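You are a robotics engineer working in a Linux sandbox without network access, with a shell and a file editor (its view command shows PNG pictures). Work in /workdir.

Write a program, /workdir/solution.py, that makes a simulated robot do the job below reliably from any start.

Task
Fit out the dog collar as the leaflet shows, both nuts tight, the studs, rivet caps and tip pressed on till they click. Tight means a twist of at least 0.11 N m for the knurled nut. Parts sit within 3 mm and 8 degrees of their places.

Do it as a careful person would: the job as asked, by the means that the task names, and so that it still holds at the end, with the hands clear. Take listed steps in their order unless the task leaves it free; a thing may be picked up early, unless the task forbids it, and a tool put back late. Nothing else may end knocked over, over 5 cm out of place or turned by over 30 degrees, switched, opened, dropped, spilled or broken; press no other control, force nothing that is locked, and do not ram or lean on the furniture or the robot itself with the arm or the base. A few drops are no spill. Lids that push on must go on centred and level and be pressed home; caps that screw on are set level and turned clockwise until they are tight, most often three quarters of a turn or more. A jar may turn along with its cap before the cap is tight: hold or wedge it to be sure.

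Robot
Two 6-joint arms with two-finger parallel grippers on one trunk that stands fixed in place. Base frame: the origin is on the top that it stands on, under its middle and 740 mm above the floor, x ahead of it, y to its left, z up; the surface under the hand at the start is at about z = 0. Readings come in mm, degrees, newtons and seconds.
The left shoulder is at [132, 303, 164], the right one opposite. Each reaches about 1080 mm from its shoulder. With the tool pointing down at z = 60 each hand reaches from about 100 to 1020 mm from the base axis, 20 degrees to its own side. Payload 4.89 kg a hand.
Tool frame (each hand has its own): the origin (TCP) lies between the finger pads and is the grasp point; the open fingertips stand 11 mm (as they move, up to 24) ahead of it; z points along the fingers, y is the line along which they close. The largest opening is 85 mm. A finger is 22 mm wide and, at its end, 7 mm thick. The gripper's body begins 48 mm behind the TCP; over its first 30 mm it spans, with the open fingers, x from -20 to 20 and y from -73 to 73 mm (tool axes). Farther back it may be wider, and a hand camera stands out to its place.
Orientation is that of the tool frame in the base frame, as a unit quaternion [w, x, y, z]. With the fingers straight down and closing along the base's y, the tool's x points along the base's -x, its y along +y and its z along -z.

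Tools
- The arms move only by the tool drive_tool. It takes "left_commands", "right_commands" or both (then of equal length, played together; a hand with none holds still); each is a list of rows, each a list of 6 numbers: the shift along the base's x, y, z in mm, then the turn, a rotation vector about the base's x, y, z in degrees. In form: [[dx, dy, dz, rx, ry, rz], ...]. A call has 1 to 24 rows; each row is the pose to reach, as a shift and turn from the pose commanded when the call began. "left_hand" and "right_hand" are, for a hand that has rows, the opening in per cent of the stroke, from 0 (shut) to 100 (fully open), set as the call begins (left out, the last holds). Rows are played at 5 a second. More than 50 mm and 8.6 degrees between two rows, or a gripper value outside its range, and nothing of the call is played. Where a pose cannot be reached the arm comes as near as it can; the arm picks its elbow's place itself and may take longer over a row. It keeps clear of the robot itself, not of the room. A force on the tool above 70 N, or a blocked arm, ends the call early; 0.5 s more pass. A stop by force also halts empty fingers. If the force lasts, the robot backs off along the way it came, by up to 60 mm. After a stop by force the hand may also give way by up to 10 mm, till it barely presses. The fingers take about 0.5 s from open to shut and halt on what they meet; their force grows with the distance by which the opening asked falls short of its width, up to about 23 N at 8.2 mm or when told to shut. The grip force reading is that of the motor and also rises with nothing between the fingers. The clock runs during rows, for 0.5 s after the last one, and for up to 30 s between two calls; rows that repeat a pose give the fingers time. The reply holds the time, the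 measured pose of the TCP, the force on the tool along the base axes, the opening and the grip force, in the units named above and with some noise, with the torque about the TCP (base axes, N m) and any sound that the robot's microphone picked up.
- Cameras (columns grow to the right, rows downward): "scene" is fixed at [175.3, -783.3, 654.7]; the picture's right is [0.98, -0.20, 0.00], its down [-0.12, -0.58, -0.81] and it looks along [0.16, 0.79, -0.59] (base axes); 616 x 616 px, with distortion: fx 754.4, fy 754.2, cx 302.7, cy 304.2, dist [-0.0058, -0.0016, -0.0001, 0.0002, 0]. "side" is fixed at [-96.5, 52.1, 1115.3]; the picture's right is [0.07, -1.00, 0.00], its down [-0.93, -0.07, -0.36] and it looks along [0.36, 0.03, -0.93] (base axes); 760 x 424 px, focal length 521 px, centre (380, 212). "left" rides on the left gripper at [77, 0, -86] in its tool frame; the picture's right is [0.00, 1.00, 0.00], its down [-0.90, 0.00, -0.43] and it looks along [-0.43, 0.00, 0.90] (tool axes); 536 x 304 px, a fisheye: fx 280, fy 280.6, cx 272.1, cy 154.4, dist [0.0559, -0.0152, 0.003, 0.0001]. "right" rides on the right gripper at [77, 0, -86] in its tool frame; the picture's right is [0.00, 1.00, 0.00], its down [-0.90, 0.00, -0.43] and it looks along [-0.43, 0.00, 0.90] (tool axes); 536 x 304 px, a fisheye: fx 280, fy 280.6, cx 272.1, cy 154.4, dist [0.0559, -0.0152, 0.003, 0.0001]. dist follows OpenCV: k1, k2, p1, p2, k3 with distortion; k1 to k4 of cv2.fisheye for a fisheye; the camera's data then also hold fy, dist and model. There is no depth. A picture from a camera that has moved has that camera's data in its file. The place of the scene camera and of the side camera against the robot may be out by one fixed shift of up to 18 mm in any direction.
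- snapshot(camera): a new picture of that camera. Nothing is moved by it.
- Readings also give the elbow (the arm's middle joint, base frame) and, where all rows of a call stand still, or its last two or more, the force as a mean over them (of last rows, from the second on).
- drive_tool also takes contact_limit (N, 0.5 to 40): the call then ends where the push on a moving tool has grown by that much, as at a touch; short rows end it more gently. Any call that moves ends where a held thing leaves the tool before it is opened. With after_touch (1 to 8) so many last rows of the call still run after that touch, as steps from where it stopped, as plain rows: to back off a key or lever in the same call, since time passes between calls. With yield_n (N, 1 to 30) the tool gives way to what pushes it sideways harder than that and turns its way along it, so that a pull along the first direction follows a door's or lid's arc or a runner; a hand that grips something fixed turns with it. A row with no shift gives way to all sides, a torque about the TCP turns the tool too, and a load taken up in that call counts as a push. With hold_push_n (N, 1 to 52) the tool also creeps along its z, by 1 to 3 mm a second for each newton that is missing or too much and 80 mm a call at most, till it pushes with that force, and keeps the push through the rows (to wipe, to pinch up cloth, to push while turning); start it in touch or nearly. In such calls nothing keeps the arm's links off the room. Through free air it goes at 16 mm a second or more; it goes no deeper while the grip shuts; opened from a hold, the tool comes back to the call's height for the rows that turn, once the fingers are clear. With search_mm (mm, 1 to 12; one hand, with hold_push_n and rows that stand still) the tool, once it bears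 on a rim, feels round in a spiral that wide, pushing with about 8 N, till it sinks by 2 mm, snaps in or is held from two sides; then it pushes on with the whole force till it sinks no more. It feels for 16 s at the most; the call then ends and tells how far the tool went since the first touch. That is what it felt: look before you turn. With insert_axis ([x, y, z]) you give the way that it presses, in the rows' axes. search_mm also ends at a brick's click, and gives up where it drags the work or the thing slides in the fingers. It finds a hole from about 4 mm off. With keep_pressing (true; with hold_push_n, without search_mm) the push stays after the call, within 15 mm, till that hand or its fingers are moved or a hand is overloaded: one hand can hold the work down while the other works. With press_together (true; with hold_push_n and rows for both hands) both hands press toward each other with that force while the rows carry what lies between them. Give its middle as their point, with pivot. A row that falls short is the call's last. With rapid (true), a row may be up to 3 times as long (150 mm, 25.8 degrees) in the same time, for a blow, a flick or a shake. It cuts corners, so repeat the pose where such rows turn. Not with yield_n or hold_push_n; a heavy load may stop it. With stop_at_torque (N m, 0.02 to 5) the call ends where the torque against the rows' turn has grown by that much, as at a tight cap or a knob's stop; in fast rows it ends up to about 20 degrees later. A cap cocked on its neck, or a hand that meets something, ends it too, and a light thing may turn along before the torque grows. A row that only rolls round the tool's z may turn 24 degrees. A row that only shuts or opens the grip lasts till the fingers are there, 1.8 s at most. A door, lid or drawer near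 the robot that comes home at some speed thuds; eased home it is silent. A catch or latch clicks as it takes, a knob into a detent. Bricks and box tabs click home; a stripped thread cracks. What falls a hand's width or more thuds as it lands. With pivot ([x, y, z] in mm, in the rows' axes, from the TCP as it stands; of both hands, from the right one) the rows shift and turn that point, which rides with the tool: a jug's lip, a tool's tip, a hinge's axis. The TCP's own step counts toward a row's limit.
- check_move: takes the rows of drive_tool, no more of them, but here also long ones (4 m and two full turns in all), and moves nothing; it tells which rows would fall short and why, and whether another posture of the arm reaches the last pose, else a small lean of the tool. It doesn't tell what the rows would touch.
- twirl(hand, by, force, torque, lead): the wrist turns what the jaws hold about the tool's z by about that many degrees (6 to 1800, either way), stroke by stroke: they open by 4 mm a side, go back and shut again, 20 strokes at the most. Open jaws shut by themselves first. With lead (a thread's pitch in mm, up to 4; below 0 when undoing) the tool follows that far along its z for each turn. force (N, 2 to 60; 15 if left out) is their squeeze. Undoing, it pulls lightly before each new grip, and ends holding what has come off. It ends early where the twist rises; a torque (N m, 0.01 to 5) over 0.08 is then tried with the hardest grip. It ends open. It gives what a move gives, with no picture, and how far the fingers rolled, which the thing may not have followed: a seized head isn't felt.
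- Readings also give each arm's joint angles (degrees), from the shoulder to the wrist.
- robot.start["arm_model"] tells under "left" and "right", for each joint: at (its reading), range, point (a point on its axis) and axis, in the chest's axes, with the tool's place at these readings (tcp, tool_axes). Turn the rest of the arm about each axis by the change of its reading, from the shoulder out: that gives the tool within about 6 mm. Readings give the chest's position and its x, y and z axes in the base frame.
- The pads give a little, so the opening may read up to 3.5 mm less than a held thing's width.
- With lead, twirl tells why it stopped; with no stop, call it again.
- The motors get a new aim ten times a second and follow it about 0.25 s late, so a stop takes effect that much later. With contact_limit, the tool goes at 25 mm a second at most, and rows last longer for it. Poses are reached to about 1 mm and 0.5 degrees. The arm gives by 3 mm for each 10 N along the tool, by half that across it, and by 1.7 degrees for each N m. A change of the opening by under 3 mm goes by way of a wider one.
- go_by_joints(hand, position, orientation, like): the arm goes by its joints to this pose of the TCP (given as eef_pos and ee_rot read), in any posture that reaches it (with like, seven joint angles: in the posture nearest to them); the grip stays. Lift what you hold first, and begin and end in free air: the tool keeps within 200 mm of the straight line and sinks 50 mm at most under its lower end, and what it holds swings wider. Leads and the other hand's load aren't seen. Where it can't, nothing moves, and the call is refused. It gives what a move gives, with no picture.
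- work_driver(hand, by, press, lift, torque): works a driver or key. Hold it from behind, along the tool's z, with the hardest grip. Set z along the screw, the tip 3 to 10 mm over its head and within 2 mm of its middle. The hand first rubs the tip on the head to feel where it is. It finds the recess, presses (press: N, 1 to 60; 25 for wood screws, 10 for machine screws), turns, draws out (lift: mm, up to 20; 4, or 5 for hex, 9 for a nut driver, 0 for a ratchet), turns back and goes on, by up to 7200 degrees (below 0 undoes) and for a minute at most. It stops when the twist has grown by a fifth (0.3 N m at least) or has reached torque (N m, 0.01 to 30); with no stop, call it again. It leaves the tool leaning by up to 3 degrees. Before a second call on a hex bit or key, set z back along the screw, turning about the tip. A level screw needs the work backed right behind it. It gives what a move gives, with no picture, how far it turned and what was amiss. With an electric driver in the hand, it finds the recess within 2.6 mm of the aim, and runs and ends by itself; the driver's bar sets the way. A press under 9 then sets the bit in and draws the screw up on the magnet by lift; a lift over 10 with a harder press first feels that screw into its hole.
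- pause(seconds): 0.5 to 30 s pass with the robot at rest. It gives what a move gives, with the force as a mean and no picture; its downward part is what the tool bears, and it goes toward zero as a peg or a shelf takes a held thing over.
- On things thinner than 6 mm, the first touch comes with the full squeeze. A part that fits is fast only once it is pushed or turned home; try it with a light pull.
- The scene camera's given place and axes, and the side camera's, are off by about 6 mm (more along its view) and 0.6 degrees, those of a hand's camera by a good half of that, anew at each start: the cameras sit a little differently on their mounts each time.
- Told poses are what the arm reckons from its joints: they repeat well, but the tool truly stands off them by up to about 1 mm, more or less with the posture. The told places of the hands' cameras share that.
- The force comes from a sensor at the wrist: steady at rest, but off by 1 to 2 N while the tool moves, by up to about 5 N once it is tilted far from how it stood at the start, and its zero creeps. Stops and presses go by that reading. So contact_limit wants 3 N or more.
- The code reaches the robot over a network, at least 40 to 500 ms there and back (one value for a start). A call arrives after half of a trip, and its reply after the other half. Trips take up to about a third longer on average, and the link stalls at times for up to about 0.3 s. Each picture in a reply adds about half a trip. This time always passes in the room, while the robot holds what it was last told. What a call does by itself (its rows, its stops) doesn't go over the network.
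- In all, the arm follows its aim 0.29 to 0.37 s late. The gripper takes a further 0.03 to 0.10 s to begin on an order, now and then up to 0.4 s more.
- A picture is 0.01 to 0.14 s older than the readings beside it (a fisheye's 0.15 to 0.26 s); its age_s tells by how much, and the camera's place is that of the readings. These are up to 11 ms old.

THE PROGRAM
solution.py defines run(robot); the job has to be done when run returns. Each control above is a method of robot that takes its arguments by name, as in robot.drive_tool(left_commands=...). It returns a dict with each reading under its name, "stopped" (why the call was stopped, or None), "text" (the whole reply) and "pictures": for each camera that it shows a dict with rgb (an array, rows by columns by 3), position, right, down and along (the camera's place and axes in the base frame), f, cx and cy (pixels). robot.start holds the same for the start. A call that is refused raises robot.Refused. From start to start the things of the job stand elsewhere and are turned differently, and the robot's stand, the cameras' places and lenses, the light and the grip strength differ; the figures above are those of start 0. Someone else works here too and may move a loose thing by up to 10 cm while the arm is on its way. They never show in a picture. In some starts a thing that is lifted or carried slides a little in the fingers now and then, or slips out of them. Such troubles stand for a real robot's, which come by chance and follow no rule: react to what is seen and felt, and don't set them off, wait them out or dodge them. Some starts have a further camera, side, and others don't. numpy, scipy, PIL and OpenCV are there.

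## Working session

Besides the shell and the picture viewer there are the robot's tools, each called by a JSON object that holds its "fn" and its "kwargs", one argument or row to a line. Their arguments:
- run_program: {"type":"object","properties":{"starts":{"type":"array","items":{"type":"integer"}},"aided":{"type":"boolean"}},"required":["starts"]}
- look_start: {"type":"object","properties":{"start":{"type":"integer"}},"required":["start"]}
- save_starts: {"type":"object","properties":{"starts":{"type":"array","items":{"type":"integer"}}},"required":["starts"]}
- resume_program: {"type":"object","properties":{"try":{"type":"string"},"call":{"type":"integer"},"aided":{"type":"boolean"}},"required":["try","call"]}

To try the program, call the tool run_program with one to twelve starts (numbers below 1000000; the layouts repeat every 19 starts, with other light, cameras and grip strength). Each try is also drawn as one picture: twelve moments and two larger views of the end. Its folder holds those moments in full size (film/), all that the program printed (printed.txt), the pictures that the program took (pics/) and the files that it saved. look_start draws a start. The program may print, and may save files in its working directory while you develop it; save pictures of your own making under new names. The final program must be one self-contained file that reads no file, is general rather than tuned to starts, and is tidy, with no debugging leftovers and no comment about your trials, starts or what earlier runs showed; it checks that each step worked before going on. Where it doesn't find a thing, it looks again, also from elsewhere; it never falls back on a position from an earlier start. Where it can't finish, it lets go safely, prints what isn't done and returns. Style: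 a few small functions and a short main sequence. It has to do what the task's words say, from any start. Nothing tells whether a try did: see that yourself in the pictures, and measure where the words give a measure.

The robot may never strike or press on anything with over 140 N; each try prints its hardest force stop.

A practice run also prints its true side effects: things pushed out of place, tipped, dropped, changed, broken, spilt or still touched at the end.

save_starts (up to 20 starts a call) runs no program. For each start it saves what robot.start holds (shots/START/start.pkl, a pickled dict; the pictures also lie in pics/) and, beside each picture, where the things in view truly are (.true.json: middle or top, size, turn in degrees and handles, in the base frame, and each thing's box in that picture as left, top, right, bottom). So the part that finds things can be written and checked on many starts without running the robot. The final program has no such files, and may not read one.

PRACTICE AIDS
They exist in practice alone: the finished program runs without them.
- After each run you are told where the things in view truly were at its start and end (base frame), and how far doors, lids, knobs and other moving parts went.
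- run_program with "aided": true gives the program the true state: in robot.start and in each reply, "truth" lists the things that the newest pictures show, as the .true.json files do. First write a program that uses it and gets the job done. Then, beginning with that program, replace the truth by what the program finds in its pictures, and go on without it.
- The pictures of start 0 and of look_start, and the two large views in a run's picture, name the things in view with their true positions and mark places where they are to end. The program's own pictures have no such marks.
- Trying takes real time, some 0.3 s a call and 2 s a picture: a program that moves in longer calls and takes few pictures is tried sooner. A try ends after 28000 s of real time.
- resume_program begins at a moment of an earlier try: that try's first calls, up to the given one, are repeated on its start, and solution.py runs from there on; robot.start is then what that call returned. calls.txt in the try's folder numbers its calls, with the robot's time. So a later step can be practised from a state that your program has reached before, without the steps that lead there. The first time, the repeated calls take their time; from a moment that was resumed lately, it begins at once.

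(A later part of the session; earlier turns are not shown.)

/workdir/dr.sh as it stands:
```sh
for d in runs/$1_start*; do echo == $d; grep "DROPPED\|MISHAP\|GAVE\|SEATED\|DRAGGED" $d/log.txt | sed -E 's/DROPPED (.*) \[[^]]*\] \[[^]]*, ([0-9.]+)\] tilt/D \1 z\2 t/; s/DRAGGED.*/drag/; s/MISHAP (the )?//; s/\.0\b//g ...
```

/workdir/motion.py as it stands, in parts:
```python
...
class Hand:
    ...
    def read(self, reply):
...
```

{"fn": "run_program", "kwargs": {
  "starts": [228,236,238,241,246,210,211,212],
  "aided": true
}}

```text
start 228: the program ran to its end; ended at 614 s after 332 calls; force stops 0; side effects: none; picture: runs/031_start228/film.png
truly, at the start (base frame, mm): buckle middle [201.0, 323.0, 16.0], turned -85.0 degrees; lead ring middle [206.0, 259.0, 16.0], turned -85.0 degrees; cover tab middle [241.0, 184.0, 16.0], turned -85.0 degrees; name plate middle [186.0, 179.0, 15.0], turned -85.0 degrees; knurled nut middle [276.0, 66.0, 5.0], turned 92.0 degrees; rivet cap middle [260.0, 30.0, 5.0], turned 140.0 degrees; knurled nut middle [432.0, 84.0, 5.0], turned 30.0 degrees; rivet cap middle [53.0, 77.0, 5.0], turned -59.0 degrees; stone stud middle [200.0, -2.0, 7.0], turned 117.0 degrees; cone stud middle [407.0, 168.0, 9.0], turned -3.0 degrees; stone stud middle [221.0, -41.0, 7.0], turned 162.0 degrees; stone stud middle [461.0, 14.0, 7.0], turned 129.0 degrees; cone stud middle [418.0, 0.0, 9.0], turned 152.0 degrees; stone stud middle [161.0, -303.0, 7.0], turned -46.0 degrees; strap tip middle [248.0, -104.0, 5.0], turned -149.0 degrees; leaflet middle [557.0, -232.0, 133.0], turned -92.0 degrees
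truly, at the end (base frame, mm): buckle middle [345.0, 288.0, 20.0], turned 90.0 degrees; lead ring middle [345.0, 178.0, 20.0], turned -89.0 degrees; cover tab middle [345.0, 232.0, 25.0], turned -90.0 degrees; name plate middle [346.0, 19.0, 19.0], turned -90.0 degrees; knurled nut middle [276.0, 66.0, 5.0], turned 92.0 degrees; rivet cap middle [260.0, 30.0, 5.0], turned 140.0 degrees; knurled nut middle [432.0, 84.0, 5.0], turned 30.0 degrees; rivet cap middle [53.0, 77.0, 5.0], turned -59.0 degrees; stone stud middle [200.0, -2.0, 7.0], turned 117.0 degrees; cone stud middle [407.0, 168.0, 9.0], turned -3.0 degrees; stone stud middle [221.0, -41.0, 7.0], turned 162.0 degrees; stone stud middle [461.0, 14.0, 7.0], turned 129.0 degrees; cone stud middle [418.0, 0.0, 9.0], turned 152.0 degrees; stone stud middle [161.0, -303.0, 7.0], turned -46.0 degrees; strap tip middle [346.0, -205.0, 19.0], turned -90.0 degrees; collar strap middle [345.0, 47.0, 22.0], turned -90.0 degrees
real 685 from 06:32:50

start 236: the program ran to its end; ended at 343 s after 184 calls; force stops 0; side effects: none; picture: runs/031_start236/film.png
truly, at the start (base frame, mm): buckle middle [183.0, 302.0, 16.0], turned -90.0 degrees; lead ring middle [183.0, 238.0, 16.0], turned -90.0 degrees; cover tab middle [210.0, 160.0, 16.0], turned -90.0 degrees; name plate middle [154.0, 161.0, 15.0], turned -90.0 degrees; knurled nut middle [220.0, 367.0, 5.0], turned -38.0 degrees; rivet cap middle [365.0, 103.0, 5.0], turned 110.0 degrees; knurled nut middle [393.0, 292.0, 5.0], turned -156.0 degrees; stone stud middle [397.0, -10.0, 7.0], turned 165.0 degrees; cone stud middle [405.0, 181.0, 9.0], turned -179.0 degrees; stone stud middle [124.0, 61.0, 7.0], turned 85.0 degrees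; stone stud middle [80.0, 104.0, 7.0], turned 78.0 degrees; cone stud middle [116.0, -90.0, 9.0], turned 59.0 degrees; stone stud middle [172.0, -159.0, 7.0], turned -164.0 degrees; strap tip middle [416.0, 11.0, 5.0], turned 36.0 degrees; pattern card middle [494.0, 620.0, 76.0], turned -90.0 degrees; letter n type middle [340.0, 510.0, 13.0], turned -94.0 degrees
truly, at the end (base frame, mm): buckle middle [249.0, 260.0, 13.0], turned 98.0 degrees; lead ring middle [178.0, 235.0, 16.0], turned -83.0 degrees; cover tab middle [210.0, 160.0, 16.0], turned -90.0 degrees; name plate middle [154.0, 161.0, 15.0], turned -90.0 degrees; knurled nut middle [220.0, 367.0, 5.0], turned -38.0 degrees; rivet cap middle [365.0, 103.0, 5.0], turned 110.0 degrees; knurled nut middle [393.0, 292.0, 5.0], turned -156.0 degrees; rivet cap middle [49.0, 220.0, 5.0], turned -55.0 degrees; stone stud middle [397.0, -10.0, 7.0], turned 165.0 degrees; cone stud middle [405.0, 181.0, 9.0], turned -179.0 degrees; stone stud middle [124.0, 61.0, 7.0], turned 85.0 degrees; stone stud middle [80.0, 104.0, 7.0], turned 78.0 degrees; cone stud middle [116.0, -90.0, 9.0], turned 59.0 degrees; stone stud middle [172.0, -159.0, 7.0], turned -164.0 degrees; strap tip middle [416.0, 11.0, 5.0], turned 36.0 degrees; collar strap middle [295.0, 48.0, 22.0], turned -90.0 degrees
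GAVE UP buckle the buckle was missed
Stopped: the buckle was missed. Not fitted: buckle, lead ring, cover tab, name plate, strap tip
real 412 from 06:32:49

start 238: the program ran to its end; ended at 1087 s after 524 calls; force stops 0; side effects: collar strap tipped; picture: runs/031_start238/film.png
truly, at the start (base frame, mm): buckle middle [244.0, 197.0, 16.0], turned -77.0 degrees; lead ring middle [258.0, 135.0, 16.0], turned -77.0 degrees; cover tab middle [303.0, 65.0, 16.0], turned -77.0 degrees; name plate middle [248.0, 53.0, 15.0], turned -77.0 degrees; knurled nut middle [446.0, 282.0, 5.0], turned -27.0 degrees; rivet cap middle [509.0, -55.0, 5.0], turned 30.0 degrees; knurled nut middle [471.0, -62.0, 5.0], turned 64.0 degrees; rivet cap middle [301.0, -197.0, 5.0], turned -62.0 degrees; stone stud middle [333.0, -93.0, 7.0], turned -73.0 degrees; cone stud middle [302.0, -151.0, 9.0], turned -7.0 degrees; stone stud middle [126.0, -162.0, 7.0], turned -140.0 degrees; stone stud middle [142.0, 97.0, 7.0], turned -41.0 degrees; cone stud middle [257.0, -254.0, 9.0], turned 59.0 degrees; stone stud middle [161.0, -96.0, 7.0], turned 159.0 degrees; strap tip middle [274.0, -51.0, 5.0], turned 138.0 degrees; pattern card middle [634.0, 64.0, 76.0], turned -93.0 degrees
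truly, at the end (base frame, mm): buckle middle [167.0, 308.0, 3.0], turned -10.0 degrees; lead ring middle [278.0, 281.0, 3.0], turned 4.0 degrees; cover tab middle [395.0, 136.0, 15.0], turned -90.0 degrees; name plate middle [248.0, 52.0, 15.0], turned -77.0 degrees; knurled nut middle [433.0, 282.0, 5.0], turned -14.0 degrees; rivet cap middle [509.0, -55.0, 5.0], turned 30.0 degrees; knurled nut middle [471.0, -62.0, 5.0], turned 64.0 degrees; rivet cap middle [301.0, -197.0, 5.0], turned -62.0 degrees; stone stud middle [333.0, -93.0, 7.0], turned -73.0 degrees; cone stud middle [302.0, -151.0, 9.0], turned -7.0 degrees; stone stud middle [126.0, -162.0, 7.0], turned -140.0 degrees; stone stud middle [142.0, 97.0, 7.0], turned -41.0 degrees; cone stud middle [257.0, -254.0, 9.0], turned 59.0 degrees; stone stud middle [161.0, -96.0, 7.0], turned 159.0 degrees; strap tip middle [274.0, -51.0, 5.0], turned 138.0 degrees; parts rest middle [262.0, 117.0, 7.0], turned -77.0 degrees
GAVE UP cover tab the cover tab is not in its place
Stopped: the cover tab is not in its place. Not fitted: cover tab, name plate, strap tip
real 1133 from 06:35:27

start 241: the program ran to its end; ended at 442 s after 192 calls; force stops 0; side effects: none; picture: runs/031_start241/film.png
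truly, at the start (base frame, mm): buckle middle [161.0, 285.0, 16.0], turned -95.0 degrees; lead ring middle [155.0, 221.0, 16.0], turned -95.0 degrees; cover tab middle [176.0, 141.0, 16.0], turned -95.0 degrees; name plate middle [120.0, 147.0, 15.0], turned -95.0 degrees; knurled nut middle [353.0, 84.0, 5.0], turned 143.0 degrees; rivet cap middle [392.0, 293.0, 5.0], turned -87.0 degrees; knurled nut middle [382.0, 202.0, 5.0], turned -7.0 degrees; rivet cap middle [227.0, 408.0, 5.0], turned -75.0 degrees; stone stud middle [83.0, -19.0, 7.0], turned 144.0 degrees; cone stud middle [403.0, 36.0, 9.0], turned 9.0 degrees; stone stud middle [183.0, -84.0, 7.0], turned -31.0 degrees; stone stud middle [403.0, 112.0, 7.0], turned -126.0 degrees; cone stud middle [59.0, 147.0, 9.0], turned -114.0 degrees; stone stud middle [166.0, 29.0, 7.0], turned 41.0 degrees; strap tip middle [190.0, -24.0, 5.0], turned -20.0 degrees; letter n type middle [340.0, 510.0, 13.0], turned -94.0 degrees
truly, at the end (base frame, mm): buckle middle [296.0, 290.0, 20.0], turned -90.0 degrees; lead ring middle [155.0, 221.0, 16.0], turned -95.0 degrees; cover tab middle [176.0, 141.0, 16.0], turned -95.0 degrees; name plate middle [120.0, 147.0, 15.0], turned -95.0 degrees; knurled nut middle [353.0, 84.0, 5.0], turned 143.0 degrees; rivet cap middle [392.0, 293.0, 5.0], turned -87.0 degrees; knurled nut middle [382.0, 202.0, 5.0], turned -7.0 degrees; rivet cap middle [227.0, 408.0, 5.0], turned -75.0 degrees; stone stud middle [83.0, -19.0, 7.0], turned 144.0 degrees; cone stud middle [403.0, 36.0, 9.0], turned 9.0 degrees; stone stud middle [183.0, -84.0, 7.0], turned -31.0 degrees; stone stud middle [403.0, 112.0, 7.0], turned -126.0 degrees; cone stud middle [59.0, 147.0, 9.0],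 turned -114.0 degrees; stone stud middle [166.0, 29.0, 7.0], turned 41.0 degrees; strap tip middle [190.0, -24.0, 5.0], turned -20.0 degrees; collar strap middle [295.0, 48.0, 22.0], turned -90.0 degrees
GAVE UP buckle the buckle was missed
Stopped: the buckle was missed. Not fitted: buckle, lead ring, cover tab, name plate, strap tip
real 479 from 06:35:25

start 246: the program ran to its end; ended at 1014 s after 570 calls; force stops 0; side effects: none; picture: runs/031_start246/film.png
truly, at the start (base frame, mm): buckle middle [185.0, 363.0, 16.0], turned -97.0 degrees; lead ring middle [178.0, 299.0, 16.0], turned -97.0 degrees; cover tab middle [197.0, 219.0, 16.0], turned -97.0 degrees; name plate middle [141.0, 225.0, 15.0], turned -97.0 degrees; knurled nut middle [80.0, 234.0, 5.0], turned 26.0 degrees; rivet cap middle [191.0, 58.0, 5.0], turned -169.0 degrees; knurled nut middle [147.0, 132.0, 5.0], turned 22.0 degrees; rivet cap middle [73.0, 135.0, 5.0], turned 49.0 degrees; stone stud middle [414.0, 118.0, 7.0], turned -10.0 degrees; cone stud middle [223.0, -327.0, 9.0], turned -80.0 degrees; stone stud middle [219.0, 10.0, 7.0], turned 155.0 degrees; stone stud middle [257.0, -283.0, 7.0], turned -56.0 degrees; cone stud middle [198.0, -100.0, 9.0], turned 54.0 degrees; stone stud middle [112.0, -183.0, 7.0], turned 101.0 degrees; strap tip middle [164.0, 16.0, 5.0], turned 93.0 degrees; leaflet middle [518.0, -184.0, 133.0], turned -90.0 degrees
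truly, at the end (base frame, mm): buckle middle [295.0, 339.0, 20.0], turned 90.0 degrees; lead ring middle [296.0, 229.0, 20.0], turned -90.0 degrees; cover tab middle [295.0, 283.0, 25.0], turned -91.0 degrees; name plate middle [295.0, 70.0, 19.0], turned 90.0 degrees; knurled nut middle [80.0, 234.0, 5.0], turned 26.0 degrees; rivet cap middle [191.0, 58.0, 5.0], turned -169.0 degrees; knurled nut middle [147.0, 132.0, 5.0], turned 22.0 degrees; rivet cap middle [73.0, 135.0, 5.0], turned 49.0 degrees; stone stud middle [414.0, 118.0, 7.0], turned -10.0 degrees; cone stud middle [223.0, -327.0, 9.0], turned -80.0 degrees; stone stud middle [219.0, 10.0, 7.0], turned 155.0 degrees; stone stud middle [257.0, -283.0, 7.0], turned -56.0 degrees; cone stud middle [198.0, -101.0, 9.0], turned 54.0 degrees; stone stud middle [112.0, -183.0, 7.0], turned 101.0 degrees; strap tip middle [294.0, -153.0, 19.0], turned -91.0 degrees; collar strap middle [295.0, 98.0, 22.0], turned -90.0 degrees
real 1049 from 06:32:49

start 210: the program ran to its end; ended at 1572 s after 743 calls; force stops 0; side effects: none; picture: runs/031_start210/film.png
truly, at the start (base frame, mm): buckle middle [178.0, 252.0, 16.0], turned -83.0 degrees; lead ring middle [185.0, 188.0, 16.0], turned -83.0 degrees; cover tab middle [222.0, 114.0, 16.0], turned -83.0 degrees; name plate middle [167.0, 107.0, 15.0], turned -83.0 degrees; knurled nut middle [409.0, 20.0, 5.0], turned -71.0 degrees; rivet cap middle [467.0, 152.0, 5.0], turned 19.0 degrees; knurled nut middle [280.0, 38.0, 5.0], turned -177.0 degrees; rivet cap middle [434.0, 192.0, 5.0], turned 159.0 degrees; stone stud middle [277.0, -6.0, 7.0], turned 71.0 degrees; cone stud middle [183.0, -62.0, 9.0], turned 38.0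 degrees; stone stud middle [227.0, -139.0, 7.0], turned -173.0 degrees; stone stud middle [467.0, 19.0, 7.0], turned 36.0 degrees; cone stud middle [152.0, -292.0, 9.0], turned -23.0 degrees; stone stud middle [397.0, -81.0, 7.0], turned 162.0 degrees; strap tip middle [262.0, -320.0, 5.0], turned 1.0 degrees; leaflet middle [533.0, -274.0, 133.0], turned -89.0 degrees
truly, at the end (base frame, mm): buckle middle [345.0, 289.0, 20.0], turned -90.0 degrees; lead ring middle [345.0, 178.0, 20.0], turned -91.0 degrees; cover tab middle [345.0, 233.0, 25.0], turned -90.0 degrees; name plate middle [345.0, 19.0, 19.0], turned 90.0 degrees; knurled nut middle [409.0, 20.0, 5.0], turned -71.0 degrees; rivet cap middle [467.0, 152.0, 5.0], turned 19.0 degrees; knurled nut middle [280.0, 38.0, 5.0], turned -178.0 degrees; rivet cap middle [434.0, 192.0, 5.0], turned 159.0 degrees; stone stud middle [280.0, 1.0, 7.0], turned 74.0 degrees; cone stud middle [183.0, -62.0, 9.0], turned 38.0 degrees; stone stud middle [227.0, -139.0, 7.0], turned -173.0 degrees; stone stud middle [467.0, 19.0, 7.0], turned 36.0 degrees; cone stud middle [152.0, -292.0, 9.0], turned -23.0 degrees; stone stud middle [397.0, -81.0, 7.0], turned 162.0 degrees; strap tip middle [345.0, -204.0, 19.0], turned -91.0 degrees; collar strap middle [345.0, 47.0, 22.0], turned -90.0 degrees
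real 1444 from 06:35:25

start 211: the program ran to its end; ended at 721 s after 406 calls; force stops 0; side effects: none; picture: runs/031_start211/film.png
truly, at the start (base frame, mm): buckle middle [280.0, 205.0, 16.0], turned -105.0 degrees; lead ring middle [263.0, 143.0, 16.0], turned -105.0 degrees; cover tab middle [269.0, 61.0, 16.0], turned -105.0 degrees; name plate middle [215.0, 75.0, 15.0], turned -105.0 degrees; knurled nut middle [516.0, 44.0, 5.0], turned 174.0 degrees; rivet cap middle [495.0, -77.0, 5.0], turned 171.0 degrees; knurled nut middle [311.0, -66.0, 5.0], turned 137.0 degrees; rivet cap middle [317.0, -139.0, 5.0], turned -93.0 degrees; stone stud middle [497.0, -10.0, 7.0], turned 116.0 degrees; cone stud middle [255.0, -124.0, 9.0], turned 169.0 degrees; stone stud middle [296.0, -430.0, 7.0], turned -58.0 degrees; stone stud middle [220.0, -31.0, 7.0], turned 95.0 degrees; cone stud middle [253.0, -55.0, 9.0], turned -44.0 degrees; stone stud middle [171.0, -360.0, 7.0], turned 15.0 degrees; strap tip middle [323.0, -37.0, 5.0], turned -149.0 degrees; leaflet middle [567.0, -381.0, 133.0], turned -89.0 degrees
truly, at the end (base frame, mm): buckle middle [395.0, 189.0, 20.0], turned -90.0 degrees; lead ring middle [395.0, 79.0, 20.0], turned -89.0 degrees; cover tab middle [396.0, 133.0, 25.0], turned -90.0 degrees; name plate middle [338.0, -81.0, 6.0], turned -95.0 degrees; knurled nut middle [516.0, 44.0, 5.0], turned 174.0 degrees; rivet cap middle [495.0, -77.0, 5.0], turned 171.0 degrees; knurled nut middle [311.0, -66.0, 5.0], turned 137.0 degrees; rivet cap middle [302.0, -202.0, 5.0], turned -94.0 degrees; stone stud middle [497.0, -10.0, 7.0], turned 116.0 degrees; cone stud middle [255.0, -124.0, 9.0], turned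 169.0 degrees; stone stud middle [296.0, -430.0, 7.0], turned -58.0 degrees; stone stud middle [220.0, -31.0, 7.0], turned 95.0 degrees; cone stud middle [253.0, -55.0, 9.0], turned -44.0 degrees; stone stud middle [171.0, -360.0, 7.0], turned 15.0 degrees; strap tip middle [313.0, -35.0, 6.0], turned -164.0 degrees; collar strap middle [395.0, -52.0, 22.0], turned -90.0 degrees
GAVE UP name plate the name plate was missed
Stopped: the name plate was missed. Not fitted: name plate, strap tip
real 754 from 06:35:26

start 212: the program ran to its end; ended at 273 s after 151 calls; force stops 0; side effects: none; picture: runs/031_start212/film.png
truly, at the start (base frame, mm): buckle middle [275.0, 302.0, 16.0], turned -90.0 degrees; lead ring middle [275.0, 238.0, 16.0], turned -90.0 degrees; cover tab middle [303.0, 160.0, 16.0], turned -90.0 degrees; name plate middle [247.0, 160.0, 15.0], turned -90.0 degrees; knurled nut middle [472.0, 63.0, 5.0], turned -121.0 degrees; rivet cap middle [112.0, -34.0, 5.0], turned -141.0 degrees; knurled nut middle [310.0, 52.0, 5.0], turned -92.0 degrees; rivet cap middle [169.0, 354.0, 5.0], turned -133.0 degrees; stone stud middle [273.0, -139.0, 7.0], turned 95.0 degrees; cone stud middle [340.0, -336.0, 9.0], turned 19.0 degrees; stone stud middle [487.0, -2.0, 7.0], turned -14.0 degrees; stone stud middle [449.0, -25.0, 7.0], turned -78.0 degrees; cone stud middle [184.0, 64.0, 9.0], turned -71.0 degrees; stone stud middle [219.0, 74.0, 7.0], turned -28.0 degrees; strap tip middle [174.0, -238.0, 5.0], turned 64.0 degrees; leaflet middle [581.0, -283.0, 133.0], turned -83.0 degrees
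truly, at the end (base frame, mm): buckle middle [346.0, 293.0, 11.0], turned -88.0 degrees; lead ring middle [274.0, 238.0, 16.0], turned -90.0 degrees; cover tab middle [303.0, 161.0, 16.0], turned -89.0 degrees; name plate middle [247.0, 160.0, 15.0], turned -89.0 degrees; knurled nut middle [472.0, 63.0, 5.0], turned -121.0 degrees; rivet cap middle [112.0, -34.0, 5.0], turned -141.0 degrees; knurled nut middle [310.0, 52.0, 5.0], turned -92.0 degrees; rivet cap middle [169.0, 354.0, 5.0], turned -133.0 degrees; stone stud middle [273.0, -139.0, 7.0], turned 95.0 degrees; cone stud middle [340.0, -336.0, 9.0], turned 19.0 degrees; stone stud middle [487.0, -2.0, 7.0], turned -14.0 degrees; stone stud middle [449.0, -25.0, 7.0], turned -78.0 degrees; cone stud middle [184.0, 64.0, 9.0], turned -71.0 degrees; stone stud middle [219.0, 74.0, 7.0], turned -28.0 degrees; strap tip middle [174.0, -238.0, 5.0], turned 64.0 degrees; collar strap middle [395.0, 48.0, 22.0], turned -90.0 degrees
GAVE UP buckle the buckle was missed
Stopped: the buckle was missed. Not fitted: buckle, lead ring, cover tab, name plate, strap tip
real 334 from 06:32:49
```

```bash
cd /workdir; sh dr.sh 031; cat > misses.py <<'E'
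import sys,re
d=sys.argv[1]; kind=sys.argv[2]; n=int(sys.argv[3]) if len(sys.argv)>3 else 9
L=open(d+'/log.txt').read().split('\n'); on=False; out=[]
for i,l in enumerate(L):
    m=re.search(r'picture (\d+)',l)
    if m: last=int(m.group(1))
    if l.startswith('====='): on=kind in l
    if l.startswith('PLAN') and L[i-1].startswith('LOCATE'): plan=re.sub(r'\.0\b','',l[5:]); plan=re.sub(r'(\.\d)\d',r'\1',plan)
    if on and l.startswith('LOCATE') and not L[i+1].startswith('PLAN') and L[i+1].startswith('  #'):
        c=[re.match(r'  #\d+ \S+ (\d+) r \[\S+, \S+, (\S+)\] (\S+) F \[\S+, \S+, (\S+)\] Mz \S+ w (\S+) (\S+)',x) for x in L[i+1:i+5]]
        s=' '.join(f'z{x.group(2)}/w{x.group(5)}' for x in c[:3] if x)
        t=re.search(r'TRUE .*?(\[.*)',l)
        f=re.search(r'\[(.*?)\]',l).group(1).split(', ')
        out.append(f"{last} f{f[2][:-2]} T{re.sub(r'[.]0','',t.group(1)) if t else '-'} | {plan} | {s}")
print('\n'.join(out[-n:]))
E
python3 misses.py runs/031_start236 buckle 7; echo; python3 misses.py runs/031_start241 buckle 7; echo;  python3 misses.py runs/031_start212 buckle 7; echo; python3 misses.py runs/031_start211 plate 7
```

```text
== runs/031_start210
D buckle z3 t 0 uv [-216, -67];SLIP
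  D buckle z3 t 0 uv [-216, -67];SLIP
  D buckle z3 t 0 uv [-47, -73];SEAT
  D lead ring z3 t 0 uv [-142, -68]
  D lead ring z8 t 14 uv [-76, -74];SEAT;drag;miss;SLIP
  D cover tab z16 t 0 uv [34, -120]
  D cover tab z6 t 4 uv [-25, -93];drag;miss;drag;miss;SEAT
  D name plate z6 t 20 uv [10, -122];drag;miss;drag;miss;SLIP
  D name plate z2 t 0 uv [87, -92];SEAT
  D strap tip z6 t 180 uv [370, -125]
  D strap tip z6 t 180 uv [212, -151];slid;noon;noon;SLIP
  D strap tip z11 t 17 uv [160, -49];SEAT;

== runs/031_start211
SEAT
  D lead ring z8 t 0 uv [-174, -93]
  D lead ring z5 t 7 uv [-176, -63];SEAT
  D cover tab z3 t 0 uv [-142, -77];drag;miss;SEAT
  D name plate z12 t 44 uv [29, -42];drag;miss;drag;miss;drag;miss;drag;miss;drag;miss;drag;miss;drag;miss;GAVE UP;

== runs/031_start212
D buckle z11 t 25 uv [-242, -47];miss;miss;miss;miss;miss;miss;miss;GAVE UP;

== runs/031_start228
D buckle z14 t 18 uv [-272, -130];miss;miss;miss;miss;miss;SEAT;SEAT;SEAT
  D name plate z5 t 5 uv [-69, -89]
  D name plate z13 t 3 uv [-3, -59];SEAT;SEAT;

== runs/031_start236
D buckle z20 t 7 uv [-240, -20]
  D buckle z12 t 10 uv [-209, -57];miss;miss;miss;miss;miss;miss;GAVE UP;

== runs/031_start238
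SEAT
  D lead ring z8 t 0 uv [-184, -106]
  D lead ring z3 t 0 uv [-188, -66];SEAT
  D cover tab z6 t 169 uv [-153, -69]
  D cover tab z25 t 180 uv [-183, -1];arm fell short;slid;drag;miss;drag;miss;drag;miss;SEAT;notin;GAVE UP;

== runs/031_start241
D buckle z20 t 0 uv [-237, 0];miss;miss;miss;miss;miss;miss;miss;GAVE UP;

== runs/031_start246
D buckle z11 t 9 uv [-95, -62];miss;SLIP
  D buckle z3 t 0 uv [-23, -85];SEAT
  D lead ring z12 t 24 uv [-167, -45];SLIP
  D lead ring z9 t 21 uv [-123, -55];SEAT;SEAT
  D name plate z2 t 0 uv [23, -55];drag;miss;drag;miss;drag;miss;SLIP
  D name plate z11 t 13 uv [8, -55];SEAT
  D strap tip z9 t 31 uv [235, -54]
  D strap tip z9 t 31 uv [179, -55];SEAT;

28 f0 T[207, 65, 3] yaw -180 tilt 0 [0, 5] | [206.9, 64.3, 22.2, 0, 0] w44 a0 t0 cost 1.5 | z20.4/w53.2 z22.1/w44.0 z35.5/w44.0
32 f5 T[238, 258, 12] yaw 103 tilt 10 [5, 18] | [238.5, 255.3, 27.2, -78.4, 0] w4.3 a0 t0 cost 24.1 | z55.2/w13.6 z35.2/w13.6 z36.8/w0.0
34 f13 T[239, 259, 12] yaw 101 tilt 10 [5, 19] | [237.8, 258.9, 35.2, -81.8, 0] w4.3 a0 t0 cost 63.1 | z63.7/w13.3 z35.4/w13.3 z36.8/w0.0
36 f5 T[238, 259, 11] yaw 97 tilt 10 [5, 18] | [218.5, 257.2, 27.2, 98.4, 0] w4.3 a0 t0 cost 109.7 | z55.2/w13.3 z31.2/w12.8 z33.5/w0.0
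38 f5 T[238, 260, 12] yaw 98 tilt 10 [5, 18] | [238.1, 257.2, 27.2, -83.6, 0] w4.3 a0 t0 cost 123.1 | z55.3/w13.6 z38.9/w13.6 z38.9/w0.0
40 f5 T[238, 260, 12] yaw 97 tilt 10 [5, 18] | [218.4, 255.4, 27.2, -85.2, 0] w4.3 a0 t0 cost 150.2 | z54.8/w13.6 z31.2/w13.6 z33.6/w0.0
43 f5 T[240, 259, 12] yaw 94 tilt 11 [5, 18] | [258.7, 262.4, 27.2, 95.5, 0] w4.3 a0 t0 cost 161.8 | z55.2/w12.8 z39.9/w12.8 z40.8/w0.0

26 f19 T[296, 288, 20] yaw -90 tilt 0 [17, 22] | [295.8, 288.7, 41.2, 90.8, 0] w4.3 a0 t0 cost 160.3 | z69.7/w13.1 z46.7/w13.1 z46.7/w0.0
28 f19 T[296, 288, 20] yaw -90 tilt 0 [17, 22] | [276.2, 289.7, 41.2, -89.2, 0] w4.3 a0 t0 cost 160.2 | z69.3/w13.1 z46.5/w13.1 z46.5/w0.0
30 f19 T[295, 288, 20] yaw -90 tilt 0 [17, 22] | [315.5, 290.6, 41.2, -89.2, 0] w4.3 a0 t0 cost 163.2 | z69.6/w13.7 z46.7/w13.7 z46.7/w0.0
32 f19 T[296, 288, 20] yaw -90 tilt 0 [17, 22] | [295.2, 289.3, 41.2, 89.8, 0] w4.3 a0 t0 cost 204.6 | z69.1/w13.7 z46.8/w13.7 z46.8/w0.0
34 f19 T[296, 288, 20] yaw -90 tilt 0 [17, 22] | [276.1, 288.8, 41.2, -90.3, 0] w4.3 a0 t0 cost 210.3 | z69.3/w13.7 z46.4/w13.7 z46.4/w0.0
45 f19 T[295, 288, 20] yaw -90 tilt 0 [17, 22] | [315.1, 288.7, 41.2, -89.5, 0] w4.3 a0 t0 cost 206.0 | z69.0/w13.1 z46.7/w13.1 z46.6/w0.0
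56 f19 T[296, 289, 20] yaw -90 tilt 0 [17, 22] | [310.4, 289.4, 39.8, -0.2, 0] w38.6 a15 t0 cost 245.8 | z43.5/w48.1 z45.8/w25.3 z45.9/w48.1

18 f5 T[347, 292, 11] yaw -90 tilt 25 [-1, 23] | [326.7, 291.7, 27.2, 97.2, 0] w4.3 a0 t0 cost 109.7 | z55.5/w13.2 z30.9/w13.2 z30.9/w0.0
20 f5 T[347, 292, 11] yaw -90 tilt 25 [-1, 22] | [326.9, 293.3, 27.2, -96.6, 0] w4.3 a0 t0 cost 109.7 | z55.5/w12.7 z30.6/w12.7 z30.6/w0.0
22 f5 T[347, 292, 11] yaw -90 tilt 25 [-1, 23] | [346.3, 294.2, 27.2, -84.0, 0] w4.3 a0 t0 cost 115.7 | z55.4/w12.7 z36.3/w12.7 z36.9/w0.0
24 f5 T[348, 292, 11] yaw -92 tilt 25 [-1, 23] | [326.8, 292.3, 27.2, 93.8, 0] w4.3 a0 t0 cost 159.6 | z55.7/w13.7 z31.2/w13.7 z31.2/w0.0
26 f5 T[347, 292, 11] yaw -92 tilt 25 [-1, 23] | [327.1, 294.3, 27.2, -100.3, 0] w4.3 a0 t0 cost 152.9 | z55.3/w13.2 z31.0/w13.2 z30.9/w0.0
29 f5 T[347, 292, 11] yaw -92 tilt 24 [-1, 23] | [345.7, 294.1, 27.2, -83.6, 0] w4.3 a0 t0 cost 110.3 | z54.7/w12.7 z36.1/w12.7 z37.0/w0.0
32 f5 T[346, 292, 11] yaw -90 tilt 24 [-1, 22] | [344.6, 293.9, 27.2, 98.1, 0] w4.3 a0 t0 cost 96.7 | z55.3/w12.7 z40.3/w12.7 z40.3/w0.0

55 f13 T[353, -79, 12] yaw -95 tilt 44 [-1, 25] | [349.6, -78.6, 36.0, 83.4, 0] w24 a0 t0 cost 83.6 | z39.8/w33.2 z39.6/w10.4 z39.9/w33.2
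61 f5 T[344, -79, 8] yaw -97 tilt 26 [-1, 17] | [340.0, -104.6, 28.0, 83.2, 0] w24 a-26 t0 cost 163.2 | z35.3/w33.2 z35.3/w10.0 z35.3/w33.2
66 f0 T[341, -78, 8] yaw -102 tilt 21 [-1, 17] | [336.7, -99.1, 24.1, 78.9, 0] w24 a-26 t0 cost 127.6 | z35.4/w33.2 z35.3/w10.4 z35.4/w33.2
70 f0 T[335, -78, 6] yaw -103 tilt 7 [0, 12] | [328.3, -104.3, 24.1, -103.1, 0] w24 a26 t0 cost 42.2 | z29.4/w33.2 z29.8/w10.4 z29.7/w33.2
72 f0 T[335, -79, 6] yaw -103 tilt 7 [0, 12] | [329, -103.9, 24.1, -103.2, 0] w24 a26 t0 cost 47.4 | z29.5/w32.8 z29.7/w10.0 z29.7/w32.8
74 f0 T[339, -79, 6] yaw -96 tilt 7 [0, 12] | [335.8, -105.1, 24.1, 82.9, 0] w24 a-26 t0 cost 122.7 | z35.4/w32.8 z35.3/w10.0 z35.5/w32.8
79 f0 T[339, -80, 6] yaw -95 tilt 7 [0, 12] | [336.0, -107.2, 24.1, -95.2, 0] w24 a26 t0 cost 123.4 | z35.4/w33.2 z35.3/w10.4 z35.5/w33.2
```

```bash
cd /workdir && ls && wc -l vision.py motion.py job.py && cat build.sh
```

```text
__pycache__
ba.pkl
ba.py
ba2.pkl
base.py
bench.py
build.sh
cam.py
data.py
debug.py
dr.sh
drops.py
drops2.py
e1.py
e2.py
e3.py
e4.py
ed.py
exp1.py
exp2.py
explore1.py
explore10.py
explore2.py
explore3.py
explore4.py
explore5.py
explore6.py
explore7.py
explore8.py
explore9.py
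fail.py
job.py
job_v1.py
job_v2.py
job_v3.py
job_v4.py
job_v5.py
job_v6.py
misses.py
mknov.py
mkset.py
motion.py
motion_v2.py
motion_v3.py
motion_v4.py
motion_v6.py
mounts.pkl
pics
post.pkl
rec.py
runs
set.pkl
set_lying.pkl
set_nov.pkl
shapefit.py
shots
slips.py
sol_drops2.py
solution.py
start0
story.py
summ.py
t1.py
t2.py
t3.py
t4.py
t5.py
t6.py
t7.py
t8.py
t_cal.py
t_cam.py
t_close.py
t_close2.py
t_close3.py
t_find.py
t_held.py
t_id.py
t_lay.py
t_mem.py
t_nov.py
t_nov2.py
t_nov3.py
t_parts.py
t_room.py
t_show.py
t_show2.py
t_strap.py
t_strap2.py
t_survey.py
t_w.py
t_wire.py
t_wire2.py
tile.py
v
vision.py
vision_v2.py
vision_v3.py
vision_v4.py
vision_v5.py
vision_v6.py
vt.py
  386 vision.py
  106 motion.py
  693 job.py
 1185 total
#!/bin/sh
# usage: build.sh parts...  -> solution.py
for f in "$@"; do cat $f; echo; echo; done | cat -s | python3 -c "
import sys,re
s=sys.stdin.read()
s=re.sub(r'\n\n(?=(def |class |@dataclass))', '\n\n\n', s)
open('/workdir/solution.py','w').write(s.rstrip()+'\n')"
python3 -m py_compile /workdir/solution.py && wc -l /workdir/solution.py
```

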